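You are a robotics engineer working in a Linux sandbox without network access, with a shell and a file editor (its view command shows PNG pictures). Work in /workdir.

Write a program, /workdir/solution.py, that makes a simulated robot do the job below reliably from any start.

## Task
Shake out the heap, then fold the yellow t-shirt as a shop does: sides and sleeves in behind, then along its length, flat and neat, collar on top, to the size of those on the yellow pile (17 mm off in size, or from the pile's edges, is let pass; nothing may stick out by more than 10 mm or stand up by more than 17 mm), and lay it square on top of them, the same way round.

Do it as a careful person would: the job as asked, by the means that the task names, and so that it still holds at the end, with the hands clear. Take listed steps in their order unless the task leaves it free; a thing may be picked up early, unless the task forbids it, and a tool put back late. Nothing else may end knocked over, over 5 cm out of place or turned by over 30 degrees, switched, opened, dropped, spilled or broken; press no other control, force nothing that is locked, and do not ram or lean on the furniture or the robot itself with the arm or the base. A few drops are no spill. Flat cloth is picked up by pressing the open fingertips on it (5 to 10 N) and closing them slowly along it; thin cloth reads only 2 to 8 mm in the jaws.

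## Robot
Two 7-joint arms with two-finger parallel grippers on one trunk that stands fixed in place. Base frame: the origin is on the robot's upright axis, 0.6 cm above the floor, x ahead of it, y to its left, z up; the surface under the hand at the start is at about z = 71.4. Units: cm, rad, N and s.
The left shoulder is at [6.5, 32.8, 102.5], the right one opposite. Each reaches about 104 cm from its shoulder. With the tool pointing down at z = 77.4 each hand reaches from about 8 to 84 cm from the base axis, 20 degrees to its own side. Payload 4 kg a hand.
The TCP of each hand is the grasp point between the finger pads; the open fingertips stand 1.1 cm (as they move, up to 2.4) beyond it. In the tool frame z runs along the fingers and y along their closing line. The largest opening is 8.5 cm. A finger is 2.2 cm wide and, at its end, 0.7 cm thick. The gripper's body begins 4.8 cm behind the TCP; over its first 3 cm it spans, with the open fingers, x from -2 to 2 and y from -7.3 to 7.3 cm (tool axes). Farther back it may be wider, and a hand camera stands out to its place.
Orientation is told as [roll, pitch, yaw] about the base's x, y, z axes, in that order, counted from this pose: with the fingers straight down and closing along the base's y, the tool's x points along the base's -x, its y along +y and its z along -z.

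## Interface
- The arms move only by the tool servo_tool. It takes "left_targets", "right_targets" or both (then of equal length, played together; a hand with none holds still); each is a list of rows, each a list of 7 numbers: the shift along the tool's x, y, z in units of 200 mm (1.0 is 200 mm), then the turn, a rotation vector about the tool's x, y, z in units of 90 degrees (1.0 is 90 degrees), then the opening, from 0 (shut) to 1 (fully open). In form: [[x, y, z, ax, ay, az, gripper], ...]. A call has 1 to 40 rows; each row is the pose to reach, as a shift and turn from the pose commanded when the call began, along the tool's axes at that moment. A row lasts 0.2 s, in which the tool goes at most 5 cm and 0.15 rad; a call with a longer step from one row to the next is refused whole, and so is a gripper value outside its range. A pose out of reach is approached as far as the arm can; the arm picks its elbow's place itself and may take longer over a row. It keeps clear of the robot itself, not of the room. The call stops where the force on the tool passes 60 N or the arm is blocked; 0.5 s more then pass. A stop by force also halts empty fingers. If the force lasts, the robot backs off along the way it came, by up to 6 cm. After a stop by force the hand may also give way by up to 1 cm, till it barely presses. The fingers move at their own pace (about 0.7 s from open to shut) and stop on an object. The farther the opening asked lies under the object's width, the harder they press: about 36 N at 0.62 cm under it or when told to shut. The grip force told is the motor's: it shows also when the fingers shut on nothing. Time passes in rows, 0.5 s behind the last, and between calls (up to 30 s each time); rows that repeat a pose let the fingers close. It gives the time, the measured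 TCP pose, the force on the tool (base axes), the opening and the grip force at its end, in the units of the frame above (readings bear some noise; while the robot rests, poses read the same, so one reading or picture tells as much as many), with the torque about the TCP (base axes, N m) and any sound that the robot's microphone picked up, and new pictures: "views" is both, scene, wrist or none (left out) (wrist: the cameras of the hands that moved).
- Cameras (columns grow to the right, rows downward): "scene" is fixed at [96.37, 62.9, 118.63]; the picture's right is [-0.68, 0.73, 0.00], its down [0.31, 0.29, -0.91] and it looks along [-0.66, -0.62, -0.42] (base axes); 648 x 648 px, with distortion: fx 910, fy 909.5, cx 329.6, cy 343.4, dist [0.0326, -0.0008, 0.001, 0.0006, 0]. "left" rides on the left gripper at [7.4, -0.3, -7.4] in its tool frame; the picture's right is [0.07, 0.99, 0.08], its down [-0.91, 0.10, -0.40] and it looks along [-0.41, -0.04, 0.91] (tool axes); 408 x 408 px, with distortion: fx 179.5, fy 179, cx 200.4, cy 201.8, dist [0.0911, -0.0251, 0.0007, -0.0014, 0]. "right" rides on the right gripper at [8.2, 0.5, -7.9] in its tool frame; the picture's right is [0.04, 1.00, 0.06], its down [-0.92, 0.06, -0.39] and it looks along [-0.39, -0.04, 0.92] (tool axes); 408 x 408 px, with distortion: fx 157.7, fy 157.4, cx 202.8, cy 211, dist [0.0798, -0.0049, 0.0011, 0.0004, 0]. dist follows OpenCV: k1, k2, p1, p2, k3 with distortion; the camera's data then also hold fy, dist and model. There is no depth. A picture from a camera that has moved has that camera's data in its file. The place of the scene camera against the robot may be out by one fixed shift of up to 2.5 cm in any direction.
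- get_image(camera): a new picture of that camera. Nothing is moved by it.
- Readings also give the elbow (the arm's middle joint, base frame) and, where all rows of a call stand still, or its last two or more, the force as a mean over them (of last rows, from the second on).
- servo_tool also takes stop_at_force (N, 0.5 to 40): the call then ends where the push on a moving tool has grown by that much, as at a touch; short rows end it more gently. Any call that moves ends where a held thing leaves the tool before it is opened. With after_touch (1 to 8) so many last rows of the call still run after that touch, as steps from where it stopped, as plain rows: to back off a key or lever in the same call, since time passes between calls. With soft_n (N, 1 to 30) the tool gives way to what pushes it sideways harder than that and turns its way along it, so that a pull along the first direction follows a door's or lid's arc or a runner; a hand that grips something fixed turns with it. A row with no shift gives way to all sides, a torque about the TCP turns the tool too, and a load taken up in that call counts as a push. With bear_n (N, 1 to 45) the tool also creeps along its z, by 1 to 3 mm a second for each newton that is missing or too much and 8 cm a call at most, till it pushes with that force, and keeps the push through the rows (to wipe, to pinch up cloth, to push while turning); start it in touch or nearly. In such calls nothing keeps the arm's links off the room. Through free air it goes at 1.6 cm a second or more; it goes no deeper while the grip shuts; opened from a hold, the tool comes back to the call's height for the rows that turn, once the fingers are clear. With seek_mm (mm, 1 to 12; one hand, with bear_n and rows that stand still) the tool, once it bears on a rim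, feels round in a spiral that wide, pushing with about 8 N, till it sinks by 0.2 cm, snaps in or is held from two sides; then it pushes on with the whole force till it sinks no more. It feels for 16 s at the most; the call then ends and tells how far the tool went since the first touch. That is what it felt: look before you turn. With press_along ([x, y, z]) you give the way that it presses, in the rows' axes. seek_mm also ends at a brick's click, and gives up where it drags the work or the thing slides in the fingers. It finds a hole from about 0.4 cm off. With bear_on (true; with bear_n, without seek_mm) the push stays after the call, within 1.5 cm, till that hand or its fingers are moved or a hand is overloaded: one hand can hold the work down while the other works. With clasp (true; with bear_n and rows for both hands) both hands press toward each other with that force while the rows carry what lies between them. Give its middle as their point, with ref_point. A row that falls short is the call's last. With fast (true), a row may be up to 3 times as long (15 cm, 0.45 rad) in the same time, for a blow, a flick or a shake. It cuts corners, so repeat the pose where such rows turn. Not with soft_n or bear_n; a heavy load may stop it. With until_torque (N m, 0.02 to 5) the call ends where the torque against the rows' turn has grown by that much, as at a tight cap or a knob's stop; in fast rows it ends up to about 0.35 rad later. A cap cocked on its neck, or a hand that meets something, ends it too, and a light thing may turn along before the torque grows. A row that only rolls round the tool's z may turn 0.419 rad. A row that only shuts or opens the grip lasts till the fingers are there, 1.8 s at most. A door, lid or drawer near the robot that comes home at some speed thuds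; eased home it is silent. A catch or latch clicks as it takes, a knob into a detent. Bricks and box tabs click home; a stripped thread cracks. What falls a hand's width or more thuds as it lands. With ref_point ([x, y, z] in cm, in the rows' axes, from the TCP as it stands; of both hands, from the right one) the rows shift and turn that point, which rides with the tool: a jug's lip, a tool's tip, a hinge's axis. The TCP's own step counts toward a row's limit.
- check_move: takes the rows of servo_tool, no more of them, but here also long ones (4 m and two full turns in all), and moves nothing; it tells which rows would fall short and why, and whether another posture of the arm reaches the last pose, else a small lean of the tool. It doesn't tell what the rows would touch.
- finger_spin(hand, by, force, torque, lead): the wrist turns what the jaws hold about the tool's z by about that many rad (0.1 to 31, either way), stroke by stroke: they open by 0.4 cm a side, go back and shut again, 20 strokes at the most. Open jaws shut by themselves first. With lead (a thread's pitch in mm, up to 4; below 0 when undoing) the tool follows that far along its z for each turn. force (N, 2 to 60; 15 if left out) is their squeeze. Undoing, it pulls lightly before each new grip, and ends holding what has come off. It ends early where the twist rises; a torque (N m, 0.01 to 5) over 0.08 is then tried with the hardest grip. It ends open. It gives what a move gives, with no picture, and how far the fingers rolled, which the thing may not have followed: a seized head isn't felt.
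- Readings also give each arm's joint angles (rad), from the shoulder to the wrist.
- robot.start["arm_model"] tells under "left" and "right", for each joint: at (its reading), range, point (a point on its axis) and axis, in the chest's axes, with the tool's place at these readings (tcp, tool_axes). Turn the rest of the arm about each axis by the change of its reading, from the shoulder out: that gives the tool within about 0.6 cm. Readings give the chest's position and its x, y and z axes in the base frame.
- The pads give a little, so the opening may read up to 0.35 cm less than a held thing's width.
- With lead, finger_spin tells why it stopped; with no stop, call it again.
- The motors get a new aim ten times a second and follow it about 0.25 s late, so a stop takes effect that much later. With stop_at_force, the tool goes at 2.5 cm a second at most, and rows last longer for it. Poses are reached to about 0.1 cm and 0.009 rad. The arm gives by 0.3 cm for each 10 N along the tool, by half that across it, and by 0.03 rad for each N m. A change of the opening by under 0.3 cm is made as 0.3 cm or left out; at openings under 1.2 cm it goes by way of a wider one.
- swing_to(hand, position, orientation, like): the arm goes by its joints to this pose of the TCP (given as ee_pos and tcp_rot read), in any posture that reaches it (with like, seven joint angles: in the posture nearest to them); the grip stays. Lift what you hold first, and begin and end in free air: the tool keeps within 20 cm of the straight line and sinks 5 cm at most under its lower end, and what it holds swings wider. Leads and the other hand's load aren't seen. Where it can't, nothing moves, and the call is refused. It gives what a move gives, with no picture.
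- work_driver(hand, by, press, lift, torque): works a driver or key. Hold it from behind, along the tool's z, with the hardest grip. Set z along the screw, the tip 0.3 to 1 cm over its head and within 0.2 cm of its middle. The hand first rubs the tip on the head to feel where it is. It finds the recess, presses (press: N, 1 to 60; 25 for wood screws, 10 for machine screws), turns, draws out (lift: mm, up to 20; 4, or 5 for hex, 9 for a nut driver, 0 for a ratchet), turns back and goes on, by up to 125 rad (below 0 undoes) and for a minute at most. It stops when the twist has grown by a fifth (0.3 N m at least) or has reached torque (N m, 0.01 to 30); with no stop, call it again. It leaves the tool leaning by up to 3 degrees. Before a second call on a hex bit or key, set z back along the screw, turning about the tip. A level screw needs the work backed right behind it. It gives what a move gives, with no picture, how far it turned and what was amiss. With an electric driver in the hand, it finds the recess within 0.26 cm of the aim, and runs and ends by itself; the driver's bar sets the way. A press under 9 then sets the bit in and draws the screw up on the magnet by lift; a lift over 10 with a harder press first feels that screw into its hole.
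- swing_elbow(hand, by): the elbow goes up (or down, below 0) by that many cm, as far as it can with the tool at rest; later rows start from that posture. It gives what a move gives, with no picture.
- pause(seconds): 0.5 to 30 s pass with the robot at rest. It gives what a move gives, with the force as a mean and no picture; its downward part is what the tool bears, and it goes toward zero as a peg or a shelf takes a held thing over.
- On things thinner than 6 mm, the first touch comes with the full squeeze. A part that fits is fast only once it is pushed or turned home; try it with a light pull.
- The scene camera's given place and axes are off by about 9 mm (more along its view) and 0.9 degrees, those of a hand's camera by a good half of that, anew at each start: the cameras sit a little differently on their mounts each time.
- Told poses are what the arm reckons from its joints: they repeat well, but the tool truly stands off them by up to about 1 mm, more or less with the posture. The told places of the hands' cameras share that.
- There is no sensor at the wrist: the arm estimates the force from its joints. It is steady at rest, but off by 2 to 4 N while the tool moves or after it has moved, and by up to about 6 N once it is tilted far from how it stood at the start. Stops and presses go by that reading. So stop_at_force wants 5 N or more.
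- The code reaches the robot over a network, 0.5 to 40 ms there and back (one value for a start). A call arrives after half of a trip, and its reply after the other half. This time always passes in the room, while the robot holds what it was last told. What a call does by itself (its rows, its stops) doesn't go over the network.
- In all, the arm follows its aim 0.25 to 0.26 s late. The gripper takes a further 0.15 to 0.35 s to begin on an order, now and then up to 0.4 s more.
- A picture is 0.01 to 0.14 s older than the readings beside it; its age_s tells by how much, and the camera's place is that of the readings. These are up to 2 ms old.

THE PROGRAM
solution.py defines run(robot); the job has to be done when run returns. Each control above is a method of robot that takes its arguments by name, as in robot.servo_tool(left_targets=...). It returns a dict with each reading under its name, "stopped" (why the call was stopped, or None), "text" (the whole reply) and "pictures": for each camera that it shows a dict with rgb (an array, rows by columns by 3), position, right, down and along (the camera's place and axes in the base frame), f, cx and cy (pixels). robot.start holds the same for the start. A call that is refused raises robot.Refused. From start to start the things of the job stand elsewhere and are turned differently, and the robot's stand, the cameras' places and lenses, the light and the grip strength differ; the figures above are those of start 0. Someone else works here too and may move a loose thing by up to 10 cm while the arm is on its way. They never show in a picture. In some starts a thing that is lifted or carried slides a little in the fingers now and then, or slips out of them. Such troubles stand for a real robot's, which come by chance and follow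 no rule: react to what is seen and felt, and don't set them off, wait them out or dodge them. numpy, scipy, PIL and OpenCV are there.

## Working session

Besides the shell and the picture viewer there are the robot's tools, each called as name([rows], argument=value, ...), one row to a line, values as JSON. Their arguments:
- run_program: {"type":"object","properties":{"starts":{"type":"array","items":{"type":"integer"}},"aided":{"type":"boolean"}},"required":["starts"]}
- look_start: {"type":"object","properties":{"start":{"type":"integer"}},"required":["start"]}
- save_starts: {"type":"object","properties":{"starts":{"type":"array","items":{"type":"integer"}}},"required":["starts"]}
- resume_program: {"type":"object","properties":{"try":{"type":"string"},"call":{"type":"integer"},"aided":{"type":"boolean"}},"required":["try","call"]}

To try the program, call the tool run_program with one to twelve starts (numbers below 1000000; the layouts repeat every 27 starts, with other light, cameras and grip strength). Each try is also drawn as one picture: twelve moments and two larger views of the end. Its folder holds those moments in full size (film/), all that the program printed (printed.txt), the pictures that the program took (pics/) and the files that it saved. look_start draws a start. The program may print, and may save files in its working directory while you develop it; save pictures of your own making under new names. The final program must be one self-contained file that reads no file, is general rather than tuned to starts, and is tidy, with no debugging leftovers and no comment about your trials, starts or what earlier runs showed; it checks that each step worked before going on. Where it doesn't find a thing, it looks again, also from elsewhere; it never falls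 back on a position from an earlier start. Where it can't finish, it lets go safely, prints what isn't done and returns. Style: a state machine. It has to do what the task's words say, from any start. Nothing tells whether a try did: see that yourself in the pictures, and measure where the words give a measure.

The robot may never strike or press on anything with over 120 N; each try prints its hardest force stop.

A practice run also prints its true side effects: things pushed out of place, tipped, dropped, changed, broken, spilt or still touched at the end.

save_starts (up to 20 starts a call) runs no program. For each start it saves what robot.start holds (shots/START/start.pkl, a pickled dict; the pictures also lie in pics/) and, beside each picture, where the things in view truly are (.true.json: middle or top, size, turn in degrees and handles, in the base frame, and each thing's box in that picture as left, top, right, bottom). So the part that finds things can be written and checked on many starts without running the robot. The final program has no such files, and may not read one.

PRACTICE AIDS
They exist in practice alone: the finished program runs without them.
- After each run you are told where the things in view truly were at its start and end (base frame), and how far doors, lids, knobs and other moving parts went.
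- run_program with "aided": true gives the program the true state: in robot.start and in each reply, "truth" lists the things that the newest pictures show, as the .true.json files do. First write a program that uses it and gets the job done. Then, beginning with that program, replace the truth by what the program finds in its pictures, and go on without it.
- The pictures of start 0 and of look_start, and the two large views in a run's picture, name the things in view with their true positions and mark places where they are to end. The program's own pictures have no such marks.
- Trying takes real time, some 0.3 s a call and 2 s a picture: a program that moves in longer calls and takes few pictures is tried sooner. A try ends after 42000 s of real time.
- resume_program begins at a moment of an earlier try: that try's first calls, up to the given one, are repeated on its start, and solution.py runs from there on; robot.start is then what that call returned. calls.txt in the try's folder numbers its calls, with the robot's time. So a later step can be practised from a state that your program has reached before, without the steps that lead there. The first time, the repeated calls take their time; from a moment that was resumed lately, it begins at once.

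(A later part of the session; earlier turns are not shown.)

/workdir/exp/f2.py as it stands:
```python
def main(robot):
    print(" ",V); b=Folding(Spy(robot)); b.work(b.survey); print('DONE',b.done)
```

```bash
cd /workdir && cat src/s_states.py
```

```text
# ---------------------------------------------------------------- the job

FOLDED = np.array([22.9, 18.7])           # length and width of a shirt on the pile
FOLDED_PRINT = np.array([-3.5, 0.8])      # the middle of its print
PACKET = np.array([21.6, 17.5])           # its size as it shows before it is laid there
PACKET_LEEWAY = np.array([2.2, 1.8])
CURL = np.array([0.05, 1.35])             # how far outside a side's crease the fold is aimed, at its two ends
HEM_SHORT = 2.3                           # how far short of the collar's tips the hem is to end
SWERVE = 0.015                            # by which the folded shirt turns as it settles on the pile
HEM_BITE, END_BITE = 2.5, 3.2             # how far in a corner of the hem, and its folded end, are pinched
OFF_SIZE, STICK_OUT, STAND_UP = 1.7, 1.0, 1.7       # what the task lets pass
STRICT_TILL = 1200.0                      # till then, only three quarters of that are let pass
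LAST_BEGINNING = 2400.0                   # after that, the job isn't begun anew
MOST_TROUBLES = 20
UNFOLDED = "the shirt isn't folded and on the pile"


def blend(a, b, share, turn):
    """The frame that share of the way from a to b, which differ by that turn."""
    return Frame(a.origin + share * (b.origin - a.origin), a.angle + share * turn)


def arc(xy, crease, land):
    """The course that folds a held point over a crease (a frame on it that points the way of the fold)."""
    radius = -crease.into(xy)[0]
    return [Stop(xy + crease.ahead * radius * (t + (1 - np.cos(np.pi * t)) / 2),
                 np.sin(np.pi * t) * (0.8 * radius + 0.3) + land * t, over=t) for t in np.arange(1, 7) / 6]


class Folding(Hands):
    """The state machine. Each state is a method that gives the next state, or None at the end."""

    def __init__(self, robot):
        super().__init__(robot)
        self.place = None         # where the shirt is to lie flat, front down
        self.blot = None          # the cloth as last seen
        self.shirt = None         # the shirt's own frame as last seen
        self.laid = None          # the frame between the hands that have just laid it on the table
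        self.corners = []         # (tip, way inward) of the two corners to take next
        self.shaken = False
        self.hem_lays = 0         # how often it has been laid by its hem since it was last shaken out
        self.face_up = True
        self.troubles = 0
        self.undone = UNFOLDED    # what is still amiss, or None

    def work(self, state):
        """Runs the states; after a step that fails, the shirt is put down and looked at anew."""
        beginnings = (self.pick_up, self.pick_up_by_sleeve, self.lift_by_tips, self.take_back)
        while state:
            print(f"{self.reading['time']:5.0f} s: {state.__name__}")
            mark(self, state)  #DEV
            try:
                state = state()
            except Exception as trouble:
                print(f"         {trouble}")
                if not isinstance(trouble, Trouble): print(_tb.format_exc())  #DEV
                self.troubles += 1
                if state == self.finish:
                    return
                state = self.finish if self.troubles > MOST_TROUBLES else self.recover if self.place else self.survey
            if state in beginnings and self.reading["time"] > LAST_BEGINNING:
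                state = self.finish

    # -- seeing the cloth

    def look(self, xy=None, span=54.0, height=0.3, hand=None, park=True):
        """Finds the cloth in a picture that takes in so much of the table round a place."""
        xy = self.place.out((21, 0)) if xy is None else xy
        near = self.nearer_hand(xy)
        for h, wider in ((hand, 0), (hand, 8)) if hand else ((near, 0), (other(near), 0), (near, 10)):
            turn = np.clip(wrap(self.table.edge.angle - self.arm[h].bearing(xy)), -0.6, 0.6)
            view = self.overlook(h, xy, span + wider, turn, park)
            if view is None:
                continue
            self.follow_pile(view, 2.5)
            pile = np.c_[np.tile(self.pile.out(rectangle(24, 20)), (2, 1)), [self.z] * 4 + [self.pile_z + 3] * 4]
            self.blot = find_cloth(view, self.centre, self.z + height, pile)
            if self.blot:
                if park: snap(self)  #DEV
                return self.blot
        raise Trouble("the shirt wasn't seen")

    def look_closely(self, xy):
        """Three pictures of a place from different sides, the first from above."""
        near = self.nearer_hand(xy)
        for hand, wider in ((near, 0), (other(near), 0), (near, 8)):
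            views = [self.overlook(hand, xy, span + wider, aside=aside) for span, aside in ((44, 0), (36, 0.2), (36, -0.2))]
            if all(views):
                return views
        raise Trouble("a place can't be looked at")

    def is_face_up(self, flat):
        """Whether the front of the shirt's lower part faces up; as believed where that can't be seen."""
        if self.blot.grid.area(self.blot.inked) < 3:
            return self.face_up and not flat
        return self.blot.grid.area(self.blot.wheels) > 0.8

    def showing(self, rim):
        """These points of the shirt's rim as they show from above, where the collar droops over the edge."""
        drooping = np.maximum(-3.0 - self.table.edge.into(self.shirt.out(rim))[:, 0], 0)
        return rim - np.outer(drooping, (1, 0))

    def find_laid_hem(self, laid):
        """Tells whether the hem's corners show about where they have just been laid."""
        self.shirt = laid
        for _ in range(2):
            (a, _), (b, _) = self.corners = [self.blot.corner(self.shirt, xy) for xy in HEM_CORNERS]
            self.shirt = Frame((a + b) / 2, angle_of(across(b - a)))
        return np.linalg.norm(laid.into([a, b]) - HEM_CORNERS, axis=1).max() < 9 and 24 < np.linalg.norm(a - b) < 36

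    # -- states

    def survey(self):
        self.look_round()
        self.calibrate_cameras()
        heap = self.map_table()
        self.touch_table(heap)
        self.place = self.choose_place()
        save_survey(self, heap)  #DEV
        return self.sort_out

    def choose_place(self):
        """The best place for the flat shirt: collar at the near edge, clear of things, hem in reach."""
        edge = self.table.edge

        def cost(place):
            rim = self.off_things(place.out(RIM))
            reach = max(np.linalg.norm(place.out((21, -21.5 * SIDE[h])) - self.arm[h].shoulder[:2]) for h in HANDS)
            ledge = edge.into(place.out([[41.6, 9.3], [41.6, -9.3]]))[:, 0].min()
            tight = np.maximum([3.5 - rim[RIM[:, 0] > 20].min(), 4 - rim[RIM[:, 0] < 20].min()], 0)
            return (np.sum(1.2 * tight + (0.4, 1.0) * tight ** 2) + 0.08 * max(0, reach - 62) ** 2
                    + 0.4 * max(0, -ledge) ** 2 + 0.3 * ledge + 20 * wrap(place.angle + np.pi - edge.angle) ** 2)

        middle = edge.into(self.centre)[1]
        return min((Frame(edge.out((v, middle + u)), edge.angle + np.pi + turn) for v, u, turn
                    in product(np.arange(39, 45, 0.5), np.arange(-12, 12.1, 0.5), np.arange(-0.2, 0.31, 0.1))), key=cost)

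    def sort_out(self):
        """Looks how the shirt lies, and picks what brings it nearer to lying flat on its front."""
        laid, self.laid = self.laid, None
        blot = None
        with suppress(Trouble):
            blot = self.look()
        if not blot or blot.area < 100:
            return self.check
        if self.off_things(self.place.out(RIM)).min() < 1:
            self.place = self.choose_place()
        agreement, self.shirt = blot.hem()
        print('SEEN area %.0f hem %.2f ink %.1f/%.1f' % (blot.area, agreement, blot.grid.area(blot.inked), blot.grid.area(blot.wheels)))  #DEV
        if not self.shaken or blot.area < 500:
            return self.pick_up
        if laid is self.place and blot.area < 1120:
            return self.pick_up_by_sleeve if self.find_laid_hem(laid) else self.pick_up
        if agreement < 0.87:
            if laid is not self.place:
                return self.pick_corners(laid) if laid else self.pick_up
            self.face_up = self.is_face_up(True)
            return self.lift_by_hem if self.find_laid_hem(self.shirt if agreement > 0.6 else laid) else self.pick_up
        rim = self.showing(BODY_RIM)
        body = blot.fit(rim, self.shirt)
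        flat = blot.agreement(rim, body) > 0.8 and abs(body.into(self.shirt.origin)[0]) < 2.5
        self.face_up = self.is_face_up(flat)
        print('   flat %.2f wings %.1f up %s rolled %.1f off' % (blot.agreement(rim, body), blot.wings(body), self.face_up, body.into(self.shirt.origin)[0]), self.place.into(body.origin), np.degrees(wrap(body.angle - self.place.angle)))  #DEV
        placed = abs(wrap(body.angle - self.place.angle)) < 0.25 and np.linalg.norm(body.origin - self.place.origin) < 5
        if self.face_up or not flat or not placed:
            self.corners = [blot.corner(self.shirt, xy) for xy in HEM_CORNERS]
            return self.lift_by_hem
        self.shirt = body
        return self.fold_first_side if blot.wings(body) > 18 else self.pick_up

    def pick_corners(self, laid):
        """Picks the ends of a straight edge as long as the hem, or else those of the longest diagonal."""
        blot = self.blot
        x, y = laid.into(blot.outline).T
        ends = [blot.outline[np.argmax(x + side * y)] for side in (1, -1)]
        edges = [(end, tip) for end, tip in product(ends, blot.tips(2.5))
                 if 25 < np.linalg.norm(tip - end) < 34 and laid.into(tip)[0] < -15 and blot.bend(end, tip) < 1.85]
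        if edges:
            a, b = min(edges, key=lambda edge: blot.bend(*edge))
            if across(b - a) @ (blot.middle - a) < 0:
                a, b = b, a
            self.shirt = Frame((a + b) / 2, angle_of(across(b - a)))
            self.face_up = self.is_face_up(blot.area > 1250)
        else:
            a, b = max(product(ends, blot.outline[x < x.min() + 2.5]), key=lambda pair: np.linalg.norm(pair[0] - pair[1]))
        self.corners = [(tip, blot.inward(tip)) for tip in (a, b)]
        print('PICK', bool(edges), laid.into(a), laid.into(b))  #DEV
        return self.lift_by_hem if edges else self.lift_by_tips if np.linalg.norm(a - b) > 40 else self.pick_up

    def pick_up(self):
        """Takes the shirt with one hand by the end that stands out most."""
        blot = self.blot
        tip = blot.outline[np.argmax(np.linalg.norm(blot.outline - blot.middle, axis=1)
                                     + 3 * np.minimum(self.table.grid.read(self.table.room, blot.outline), 6))]
        self.take(self.nearer_hand(tip), self.grip_at(tip, blot.inward(tip), 3.0, strict=0.3))
        return self.shake_out

    def pick_up_by_sleeve(self):
        """Takes only the upper sleeve of a shirt that lies flattened the wrong way, with its seams in the middle."""
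        middle = self.shirt.out((31, 0))
        grid = Grid(middle, (16, 28), 0.25, self.shirt.angle)
        heights = ndimage.median_filter(relief(self.look_closely(middle), grid, self.z + np.arange(0, 9, 0.1)), 7) - self.z
        heights = heights.ravel() * (self.blot.inside(grid.points).ravel() > 2)
        xy, hand = grid.points.reshape(-1, 2)[np.argmax(heights)], self.nearer_hand(middle)
        print('LUMP', xy, self.shirt.into(xy), heights.max())  #DEV
        grip = Grip(xy + 2.75 * self.shirt.left, self.shirt.left, 5.5, 0.1, 0.0)
        for _, p, _ in self.pinches(hand, grip, floor=max(heights.max() - 3, 1.2))[:1]:
            self.travel({hand: p, other(hand): self.parked(other(hand), xy)})
            self.carry({hand: changed(p, 4)}, {hand: p, "step": 1.5}, empty=True)
            self.let_go(hand, gap=0.0)
            snap(self)  #DEV
        return self.shake_out if self.holds(hand) else self.pick_up

    def take(self, hand, grip, park=True):
        for _, p, shut in self.pinches(hand, grip):
            if park or self.clearance({hand: p}) > 2:
                return self.pinch({hand: [p, shut]}, grip.thick, park)
        raise Trouble("the shirt can't be reached")

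    def shake_out(self):
        """Shakes the shirt from one hand, then from its lowest end, and takes the end that is lowest then."""
        hand = max(HANDS, key=self.holds)
        self.trail(hand)
        self.let_go(hand)
        self.go({hand: self.parked(hand, self.centre),
                 other(hand): self.raised(other(hand), self.at[other(hand)], self.z + 20)}, step=9)
        self.trail(other(hand))
        self.shaken, self.hem_lays = True, 0
        return self.spread

    def trail(self, hand):
        """Shakes the held shirt, trails it over the table, and takes its last end with the other hand."""
        line = Frame(self.place.out((22, 0)), self.table.edge.angle + SIDE[hand] * np.pi / 2)
        self.carry({hand: self.raised(hand, self.at[hand], self.z + 22)},
                   {hand: self.carrying(hand, line.out((-12, 0)), 58)}, step=9)
        self.shake(hand)
        self.carry({hand: self.carrying(hand, line.out((-14, 0)), 50)},
                   {hand: self.carrying(hand, line.out((23, 0)), 17)}, step=6)
        outline = self.look(line.out((-8, 0)), 40, 0.6, other(hand), park=False).outline
        away = outline - self.at[hand][:2]
        tip = outline[np.argmax(np.linalg.norm(away, axis=1) * (away @ line.ahead < 0)
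                                + 3 * np.minimum(self.off_things(outline), 1.5))]
        self.take(other(hand), self.grip_at(tip, self.blot.inward(tip), 3.0, strict=0.3), park=False)

    def lift_by_tips(self):
        """Takes the two corners that were picked, to spread the shirt between them."""
        edge = self.table.edge
        grips = [self.grip_at(*corner, 2.6, strict=0.5) for corner in sorted(self.corners, key=lambda c: -c[0] @ edge.left)]
        turn = wrap(angle_of(edge.left) - angle_of(grips[0].xy - grips[1].xy))
        paths = self.plan(grips, [[Stop(g.xy, 20, turn, 0)] for g in grips], edge.ahead, HANDS)
        if not paths:
            return self.pick_up
        self.pinch(paths)
        return self.spread

    def spread(self):
        """Stretches and shakes the shirt between both hands, and draws it over the near edge onto the table."""
        span = (self.at["left"] - self.at["right"])[:3]
        start = Frame((self.at["left"] + self.at["right"]) / 2, angle_of(span) - np.pi / 2)
        edge = self.table.edge
        lane = Frame(edge.out((0, edge.into(self.place.out((22, 0)))[1])), edge.angle)
        turn, width = wrap(edge.angle - start.angle), np.linalg.norm(span) - 3
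        yaws = {h: self.at[h][YAW] for h in HANDS}

        def station(ahead, height, share=1.0, aside=0.0, narrower=0.0):
            frame = blend(start, Frame(lane.out((ahead, aside)), 0), share, turn)
            return self.carrying_pair(frame, width - narrower, height, {h: yaws[h] + share * turn for h in HANDS})

        def crowding(end):
            aside, narrower = end
            room = self.off_things(lane.out([[33, aside + s * (width - narrower) / 2] for s in (1, -1)]))
            return 4 * np.maximum(6.5 - room, 0).sum() + narrower + 0.7 * abs(aside)

        self.carry(*[station(6, 20 + 28 * share, share) for share in np.linspace(0, 1, 4)], step=8)
        self.shake(*HANDS)
        while width < 52 and (self.force("right") - self.force("left"))[:2] @ edge.left < 8:
            width += 2
            self.carry(station(6, 48))
        width -= 2
        print('WIDTH', width)  #DEV
        self.carry(station(6, 48))
        self.shake(*HANDS)
        aside, narrower = min(product(range(-7, 8), range(11)), key=crowding)
        print('END', aside, narrower)  #DEV
        self.carry(station(-6, 44, aside=aside), station(-3, 12, aside=aside), station(26, 10, aside=aside),
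                   station(33, 4, aside=aside, narrower=narrower))
        self.laid, self.face_up = Frame(lane.out((33, aside)), lane.angle), True
        self.let_go(*HANDS)
        return self.sort_out

    def hem_plan(self, hem, corners, goal, over, by_edge):
        """Paths that take the shirt by its hem's corners and lay it in the goal, turned over or not."""
        grips = [self.grip_at(*corner, HEM_BITE) for corner in corners]
        way = -1 if over else 1
        turn = wrap(angle_of(way * goal.ahead) - hem.angle)
        if abs(turn) > 2.3:
            return None
        inset = HEM_BITE / np.sqrt(2)
        back = self.table.edge.into(goal.origin)[0]
        laying = ([(back - 6, 48), (back + 5, 44), (back + 3, 12), (back / 2, 9)] if by_edge else [(26, 48), (26, 36), (15, 18)])
        laying = [(*s, 0.5) for s in laying] + [(inset + 5, 5, 0.2 + 0.6 * over), (inset, 0.8, over)]
        frames = [Frame(goal.out((x, 0)), hem.angle + turn) for x, _, _ in laying]
        start = Frame(hem.out((9, 0)), hem.angle)
        courses = []
        for side in (1, -1):
            held = (0, side * (HEM[1] - inset))
            courses.append([Stop(blend(start, frames[0], share, turn).out(held), height, share * turn)
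                            for share, height in ((0, 16), (0.25, 32), (0.6, 44))]
                           + [Stop(frame.out(held), height, turn, part)
                              for frame, (_, height, part) in zip(frames, laying)])
        return self.plan(grips, courses, hem.ahead)

    def lift_by_hem(self):
        """Lays the shirt on its front in its place; or sideways first, where the hands have to change corners."""
        goal = self.place
        paths = self.hem_plan(self.shirt, self.corners, goal, self.face_up, True)
        sign = SIDE[self.nearer_hand(self.centre)]
        for turn in sign * np.array([-1.5, -1.7, -1.9, 1.5, 1.3, 1.7, -1.3]):
            if not paths:
                goal = Frame(self.place.out((24, 0)) - 15 * heading(self.place.angle + turn), self.place.angle + turn)
                later = [(goal.out(xy), unit(goal.ahead - np.sign(xy[1]) * goal.left)) for xy in HEM_CORNERS]
                paths = (self.hem_plan(goal, later, self.place, False, True)
                         and self.hem_plan(self.shirt, self.corners, goal, self.face_up, False))
                print('SIDEWAYS', turn, bool(paths))  #DEV
        self.hem_lays += 1
        if not paths or self.hem_lays > 6:
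            return self.pick_up
        self.pinch(paths)
        self.follow(paths, 0, 4, step=8)
        if goal is self.place:
            self.shake(*HANDS)
        self.follow(paths, 4)
        self.laid, self.face_up = goal, False
        self.wipe_off({h: unit(np.sign(goal.into(self.at[h][:2])[1]) * goal.left - goal.ahead) for h in HANDS})
        return self.sort_out if goal is self.place else self.change_corners

    def change_corners(self):
        """Finds the corners of the hem that has been laid sideways, for the hands to take them the other way."""
        laid, self.laid = self.laid, None
        self.look()
        return self.lift_by_hem if self.find_laid_hem(laid) else self.sort_out

    def fold(self, grips, crease, landings):
        """Folds the gripped cloth over a crease, with a hand for each grip, and sets it down at these heights."""
        way = crease.ahead
        paths = self.plan(grips, [arc(g.xy, crease, land) for g, land in zip(grips, landings)], way)
        if not paths:
            raise Trouble("the fold is out of reach")
        self.pinch(paths, grips[0].thick)
        self.follow(paths, 0, 3, step=3.0)
        self.follow(paths, 3, step=3.0)
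        self.wipe_off({h: 2 * (g.inward @ way) * way - g.inward for h, g in zip(paths, grips)})

    def fold_side(self, side, line):
        """Folds in a side and its sleeve along a line of the shirt's frame."""
        shirt, blot, flip = self.shirt, self.blot, np.array([1, side])
        outward = side * shirt.left
        low, high = shirt.out(line) + np.outer(CURL, outward)
        corner, inward = blot.corner(shirt, HEM * flip)
        cuff = blot.farthest(outward, shirt.out(SLEEVE * flip), 7)
        slack = np.clip(SLEEVE[1] - 1.5 - side * shirt.into(cuff)[1], 0, 4)
        high = high - 0.3 * slack * outward
        grips = [self.grip_at(corner, unit(inward - 0.3 * outward), 3.5, giving_way=shirt.ahead),
                 self.grip_at(cuff, blot.inward(cuff), 3.0, strict=0.5)]
        self.fold(grips, Frame(low, angle_of(high - low) - side * np.pi / 2), (1.1, 1.3))

    def fold_first_side(self):
        """Folds in the side that is toward the pile."""
        self.fold_side(1, CREASE)
        rim = self.showing(RIM[(RIM[:, 1] < 6.5) & (RIM[:, 1] > -16)])
        self.shirt = self.look(self.shirt.out((21, 0)), height=0.5).fit(rim, self.shirt)
        print('SIDE', self.blot.agreement(rim, self.shirt), profile(self.blot, self.shirt, (2, 10, 20, 30, 38)))  #DEV
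        if self.blot.agreement(rim, self.shirt) < 0.7 or np.abs(self.blot.flank(self.shirt, CREASE) - CREASE).max() > 2:
            raise Trouble("the first side doesn't lie neatly")
        return self.fold_second_side

    def fold_second_side(self):
        """Folds in the other side, at the pile's width from the first crease."""
        self.fold_side(-1, self.blot.flank(self.shirt, CREASE) - CREASE * [0, 2])
        strip, length, width = self.look(self.shirt.out((21, 0)), height=0.9).box(self.shirt.angle)
        print('STRIP', length, width, self.blot.excess(strip, length, width), profile(self.blot, self.shirt, (2, 10, 20, 30, 38)))  #DEV
        if abs(width - CREASE[:, 1].sum()) > 2 or length < 40 or self.blot.excess(strip, length, width) > 2:
            raise Trouble("the second side doesn't lie neatly")
        return self.fold_length

    def end_grips(self, frame, aside, bite, gap, thick):
        """Grips through all layers on the rear end of a folded piece, so far to each side of its middle line."""
        grips = []
        for side in (1, -1):
            line = frame.out(np.linspace((-30, side * aside), (0, side * aside), 300))
            xy = line[np.argmax(self.blot.inside(line) > 0)] + bite * frame.ahead
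            grips.append(Grip(xy, unit(frame.ahead - 0.3 * side * frame.left), gap, 0.6, thick))
        return grips

    def fold_length(self):
        """Folds the hem onto the shoulders."""
        strip, _, width = self.blot.box(self.shirt.angle)
        grips = self.end_grips(strip, width / 2 - 3.6, END_BITE, 5.4, 0.35)
        hem = strip.into([grip.xy for grip in grips])[:, 0].mean() - END_BITE
        self.fold(grips, Frame(strip.out((hem + (COLLAR[0] - HEM_SHORT) / 2, 0)), strip.angle), (1.9, 1.9))
        self.shirt = Frame(strip.out((FOLDED[0] / 2, 0)), strip.angle)
        return self.stack

    def measure_fold(self):
        """Finds the folded shirt and checks its shape."""
        self.shirt, *size = self.look(self.shirt.origin, 42, 1.5).box(self.shirt.angle)
        print('PACKET', *size, self.blot.excess(self.shirt, *size), profile(self.blot, self.shirt, (-8, -4, 0, 4, 8)))  #DEV
        if np.any(np.abs(size - PACKET) > PACKET_LEEWAY) or self.blot.excess(self.shirt, *size) > 1.2:
            raise Trouble("the fold isn't neat")

    def find_pile(self):
        for hand, distance in ((self.nearer_hand(self.pile.origin), 34), ("left", 50), ("right", 50)):
            view = self.watch(hand, self.pile.origin, self.pile_z, distance)
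            if view and self.follow_pile(view, 0.7):
                return
        raise Trouble("the pile wasn't seen")

    def stack(self):
        """Lifts the folded shirt by its fold, and draws it over the pile's far end onto the pile, front up."""
        self.find_pile()
        self.measure_fold()
        packet, pile = self.shirt, Frame(self.pile.origin, self.pile.angle + np.pi + SWERVE)
        grips = self.end_grips(packet, 4.9, 3.0, 4.8, 0.5)
        turn, top = wrap(pile.angle - packet.angle), self.pile_z - self.z
        held = packet.into([grip.xy for grip in grips])
        courses = []
        for x, y in held:
            lifting = (3, 7, 0.2), (10, 16, 0.4), (17, 25, 0.5)
            laying = (-15, 23, 0.5), (-15, 19, 0.5), (-3, 13, 0.65), (4, 6, 0.85), (8.1 + held[:, 0].mean() - x, 1.8, 1.0)
            courses.append([Stop(packet.out((x + ahead, y)), height, 0, over) for ahead, height, over in lifting]
                           + [Stop(pile.out((ahead, 1.07 * y)), top + height, turn, over) for ahead, height, over in laying])
        paths = self.plan(grips, courses, packet.ahead)
        if not paths:
            raise Trouble("the pile is out of reach")
        self.pinch(paths, grips[0].thick)
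        self.follow(paths, 0, 3, step=3.0)
        self.follow(paths, 3, 6, step=3.5)
        self.follow(paths, 6, step=2.0)
        self.wipe_off({h: unit(pile.ahead + 0.2 * s * pile.left) for h, s in zip(paths, (1, -1))}, 3.0)
        return self.check

    def check(self):
        """Measures whether the shirt lies flat and square on the pile, print up and the same way round."""
        views = self.look_closely(self.pile.origin)
        blot = find_cloth(views[0], self.pile.origin, self.pile_z + 2.0, None)
        top = relief(views, Grid(self.pile.origin, FOLDED - 3, 0.25, self.pile.angle), self.pile_z + np.arange(0, 8, 0.1))
        usual, highest = np.percentile(top - self.pile_z, [50, 97])
        if not blot or highest < 1.5:
            raise Trouble("the shirt wasn't seen")
        self.shirt, *size = blot.box(self.pile.angle)
        over, out, up = blot.excess(self.pile, *FOLDED), blot.excess(self.shirt, *size), highest - usual
        print(f"         {size[0]:.1f} x {size[1]:.1f} cm, {over:.1f} over the pile's edges, "
              f"sticks out by {out:.1f}, stands up by {up:.1f}")
        print('RESULT', self.pile.into(self.shirt.origin), np.degrees(self.shirt.angle - self.pile.angle), *size, blot.excess(self.pile, *FOLDED), blot.excess(self.shirt, *size), 'HEIGHT', usual + self.pile_z - self.z, highest + self.pile_z - self.z, blot.grid.area(blot.inked), blot.inked.any() and self.pile.into(blot.grid.middle(blot.inked)), profile(blot, self.pile, (-8, -4, 0, 4, 8)))  #DEV
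        worst = max(max(*np.abs(size - FOLDED), over) / OFF_SIZE, out / STICK_OUT, up / STAND_UP)
        self.undone = "the shirt is on the pile, but not as neatly as asked"
        if worst > (0.75 if self.reading["time"] < STRICT_TILL else 0.95) or blot.grid.area(blot.inked) < 35 \
                or np.linalg.norm(self.pile.into(blot.grid.middle(blot.inked)) - FOLDED_PRINT) > 3:
            return self.take_back
        self.undone = None
        return self.finish

    def take_back(self):
        """Takes a shirt that lies badly off the pile again."""
        self.undone = UNFOLDED
        hand = self.nearer_hand(self.pile.origin)
        grip = Grip(self.pile.out((5, 0)), self.pile.ahead, 4.0, 0.0, 0.0)
        for _, p, shut in self.pinches(hand, grip, floor=self.pile_z - self.z + 1.5)[:1]:
            self.pinch({hand: [p, shut]})
        raise Trouble("the shirt didn't lie neatly on the pile")

    def recover(self):
        """Brings what the hands still hold over the middle of the table, and lets it go there."""
        hands = [h for h in HANDS if self.holds(h)]
        if hands:
            hand = hands[0]
            self.let_go(other(hand))
            self.go({h: self.raised(h, self.at[h], max(self.at[h][Z], self.z + 12)) for h in HANDS})
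            self.travel({other(hand): self.parked(other(hand), self.centre)})
            self.go({hand: self.raised(hand, self.at[hand], self.z + 50)},
                    *({hand: self.carrying(hand, self.centre, height)} for height in (55, 10)), step=7)
        self.let_go(*HANDS)
        return self.sort_out

    def finish(self):
        """Lets go and takes the hands clear."""
        if any(self.holds(h) for h in HANDS):
            self.recover()
        if self.centre is not None:
            self.travel({h: self.parked(h, self.centre) for h in HANDS})


def run(robot):
    job = Folding(robot)
    job.work(job.survey)
    print(f"Not done: {job.undone}." if job.undone else "Done: the shirt lies folded on the pile.")
```

```bash
cd /workdir && sed -i "s/b.done/not b.undone/" exp/f2.py && cat exp/lib.py | head -120 && cat tools/mock.py | tail -60
```

```text
V=dict(stop=0); LAST_BEGINNING=330
def is_mock(b): return type(b.robot._r).__name__=='Mock'
def snap(b):
    if not is_mock(b): b.robot.get_image(camera='scene')
def profile(B,F,xs):
    o=F.into(B.outline); return [(x,round(float(o[abs(o[:,0]-x)<1,1].min()),1),round(float(o[abs(o[:,0]-x)<1,1].max()),1)) for x in xs if (abs(o[:,0]-x)<1).any()]
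def save_survey(b,heap):
    E=b.table.edge
    print('centre',b.centre,E.into(b.centre),'z',b.z,'pile',b.pile.origin,np.degrees(b.pile.angle),b.pile_z,'place',E.into(b.place.origin),np.degrees(wrap(b.place.angle-np.pi-E.angle)))
    _pickle.dump(dict(z=b.z,pile_z=b.pile_z,pile=vars(b.pile),centre=b.centre,eye={h:vars(e) for h,e in b.eye.items()},edge=vars(E),heap=heap,top=b.table.top,room=b.table.room),open('survey.pkl','wb'))
def mark(b,state):
    print('STATE',state.__name__,b.robot.n)
    if state.__name__=='fold_first_side' and V['stop']: globals()['MOST_TROUBLES']=0; b.fold_side=None
    _pickle.dump(dict(state=state.__name__,shirt=b.shirt and (b.shirt.origin,b.shirt.angle),laid=b.laid and (b.laid.origin,b.laid.angle),corners=b.corners,shaken=b.shaken,face_up=b.face_up),open(f's{b.robot.n:03d}.pkl','wb'))
    if is_mock(b): b.robot._r.state(b,state.__name__)
def resumed(robot,run,call,sv=None):
    b=Folding(Spy(robot)); restore(b,sv or run); t=b.table
    t.clear=t.grid.depth(t.free|(t.edge.into(t.grid.points)[...,0]<2.5)); b.place=b.choose_place()
    _os.system(f'cp /workdir/runs/{sv or run}/survey.pkl .')
    S=_pickle.load(open(f'/workdir/runs/{run}/s{call:03d}.pkl','rb')) if call else dict(state='sort_out',shirt=None,laid=[],sides=[],shaken=True)
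    b.shirt=S['shirt'] and Frame(*S['shirt']); b.laid,b.shaken=Frame(*S['laid']) if 'corners' in S and S['laid'] else None,S['shaken']; b.corners=S.get('corners'); S['state']=S['state'].replace('fold_side','fold_first_side').replace('by_seam','by_sleeve').replace('draw_from_edge','stack'); b.face_up=S.get('face_up',True)
    if b.laid and np.allclose(b.laid.origin,b.place.origin): b.laid=b.place
    if S['state'] not in('sort_out','stack','check','draw_from_edge'): b.look(None if S['state'] not in('fold_second_side','fold_length') else b.shirt.out((21,0)),height=.9 if S['state']=='fold_length' else .4)
    return b,getattr(b,S['state'])
    def swing_to(s,hand,position,orientation,like=None):
        s.p[hand]=np.array(position); s.R[hand]=Rot.from_euler('xyz',orientation).as_matrix()*[-1,1,-1]; s.t+=5; return s.reply()
    def pause(s,seconds): s.t+=seconds; return s.reply()
    def get_image(s,camera):
        h=camera; p=dict(s.start['pictures'][h]); R0=Rot.from_euler('xyz',s.start[h+'_tcp_rot']).as_matrix()*[-1,1,-1]; M=s.R[h]@R0.T
        p['position']=s.p[h]+M@(p['position']-s.start[h+'_ee_pos'])
        for a in('right','down','along'): p[a]=M@p[a]
        K=np.array([[p['f'],0,p['cx']],[0,p['fy'],p['cy']],[0,0,1]])
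        if h not in s.rays: s.rays[h]=cv2.undistortPoints(np.indices((408,408))[::-1].reshape(2,-1).T[:,None].astype('f8').copy(),K,p['dist']).reshape(408,408,2)
        r=s.rays[h][...,:1]*p['right']+s.rays[h][...,1:]*p['down']+p['along']; L=s.L
        im=np.zeros((408,408,3),'f4')+(150,110,90)
        def layer(z,shapes):
            T=np.zeros((1100,1600,4),'u1')
            for P,c in shapes: cv2.fillPoly(T,[np.round(((np.array(P)+[0,110])*7)[:,::-1]*8).astype('i4')],(*c,255),shift=3)
            X=p['position']+r*((z-p['position'][2])/np.minimum(r[...,2:],-1e-3))
            o=cv2.remap(cv2.blur(T,(3,3)),((X[...,1]+110)*7).astype('f4'),(X[...,0]*7).astype('f4'),cv2.INTER_LINEAR).astype('f4')
            im[:]=im*(1-o[...,3:]/255)+o[...,:3]*(1+.05*np.sin(X[...,:1]*3.1+2*np.sin(X[...,1:2]*.9))*np.sin(X[...,1:2]*2.7+2*np.sin(X[...,:1]*.7))*(z>s.z+2))
        C=lambda c,r:[np.array(c)+r*hd(a) for a in np.arange(0,6.28,.2)]
        def prt(o,a): return [(tf(o,a,P),c) for P,c in((rect(3.5,4.3)+(-.5,2.35),(190,50,40)),(rect(2.8,6.5)+(-3.7,-2),(190,50,40)),(C((-5,3),2.8),(50,45,40)),(C((-6.1,-3.6),1.9),(50,45,40)),(C((-5,3),1.3),(200,200,195)),(C((-6.1,-3.6),.75),(200,200,195)),(rect(2.1,2.7)+(-.5,2.35),(190,200,210)))]
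        Y=(175,140,55); E=L['edge']
        layer(s.z,[(tf(E,E[2],rect(70,124)+(35,0)),(125,125,125)),(tf(L['tray'],E[2],rect(28.4,27.4)),(110,70,55)),(tf(L['tray'],E[2],rect(16,26)+(36,-24)),(220,190,180))])
        layer(s.z+.5,[(P,Y) for P in s.cloth]+(prt(*s.face) if s.face else []))
        pl=L['pile']; layer(s.z+3.7,[(tf(pl,pl[2],rect(21.4,18)),Y)]+prt(pl,pl[2]))
        if getattr(s,'checks',0): layer(s.z+6.3,[(tf(pl,pl[2],rect(22.4,18.2)),Y)]+[(tf(pl,pl[2],rect(3,3)+(7,9.3*k)),Y) for k in (1,-1)[s.checks-1:]]+prt(pl,pl[2]))
        p['rgb']=np.clip(im+np.random.randn(408,408,3),0,255).astype('u1')
        c3=np.c_[s.corners,[s.z]*4].round(1).tolist()
        return dict(stopped=None,text='taken',pictures={h:p},truth=[dict(name='yellow t-shirt',own_corners=c3,neck=c3[0],lies_open=0,top_z=0,centre=c3[0])])
    def state(s,b,name):
        last=getattr(s,'last',None); s.last=name; s.trace=getattr(s,'trace',[])+[name]; a=s.L['edge'][2]
        tips={h:(s.p[h]+2.4*s.R[h][:,2])[:2] for h in s.p}; mid=(tips['left']+tips['right'])/2
        if last=='spread':
            T=TEE.copy(); T[:,0]=np.minimum(T[:,0],10); s.cloth=[tf(mid-9*hd(a),a,T)]; s.face=None; s.lifts=0
        if last=='lift_by_hem' and name in('sort_out','change_corners'):
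            s.lifts+=1; s.pose=(b.laid.out((21.5,0)),b.laid.angle); s.flat(*s.pose,face=s.lifts==1); s.T=TEE.copy()
        def later(T):
            s.T=T
            def rel(s,h): s.cloth=[tf(*s.pose,s.T)]
            s.on_release=rel
        s.on_release=None
        if name.endswith('_side'):
            T=s.T.copy(); k=1 if 'first' in name else -1; T[T[:,1]==13.4*k,0]=20.1; T[:,1]=k*np.minimum(k*T[:,1],8.7); later(T)
            if k>0:
                p0=s.pose
                def rel(s,h): s.pose=(p0[0]+0*hd(p0[1]+np.pi/2),p0[1]); s.cloth=[tf(*s.pose,s.T)]
                s.on_release=rel
        if name=='fold_length':
            T=s.T.copy(); T[:,0]=np.maximum(T[:,0],-.2); later(T)
        if name=='check': s.cloth=[]; s.checks=getattr(s,'checks',0)+1
def one(st):
    d=f'/tmp/mock/{st}'; os.system(f'rm -rf {d}'); os.makedirs(d); os.chdir(d); os.environ['START']=str(st)
    S=runpy.run_path('/workdir/solution.py'); m=Mock(st,S); t0=time.time()
    try: S['run'](m)
    except Exception as e:
        import traceback; m.warn.insert(0,traceback.format_exc()[-330:])
    L=open('log.txt').read().split('\n')
    return ' '.join([str(st),'t=%.0f cpu=%.0f'%(m.t,time.time()-t0),m.trace[-1],str(len(m.trace))]+[l[5:12] if l[0]=='P' else l[5:13] if l[:5]=='SIDE ' else l for l in L if l.startswith(('SIDE sl','DONE','TUCK')) or (': ' in l and l[0]!=' ')])[:330]+''.join('\n    '+w[:700] for w in m.warn[::max(1,len(m.warn)//2)][:3])
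if __name__=='__main__':
    import multiprocessing as mp
    with mp.Pool(min(os.cpu_count(),8)) as P:
        for r in P.imap(one,list(map(int,sys.argv[1:]))): print(r,flush=True)
```

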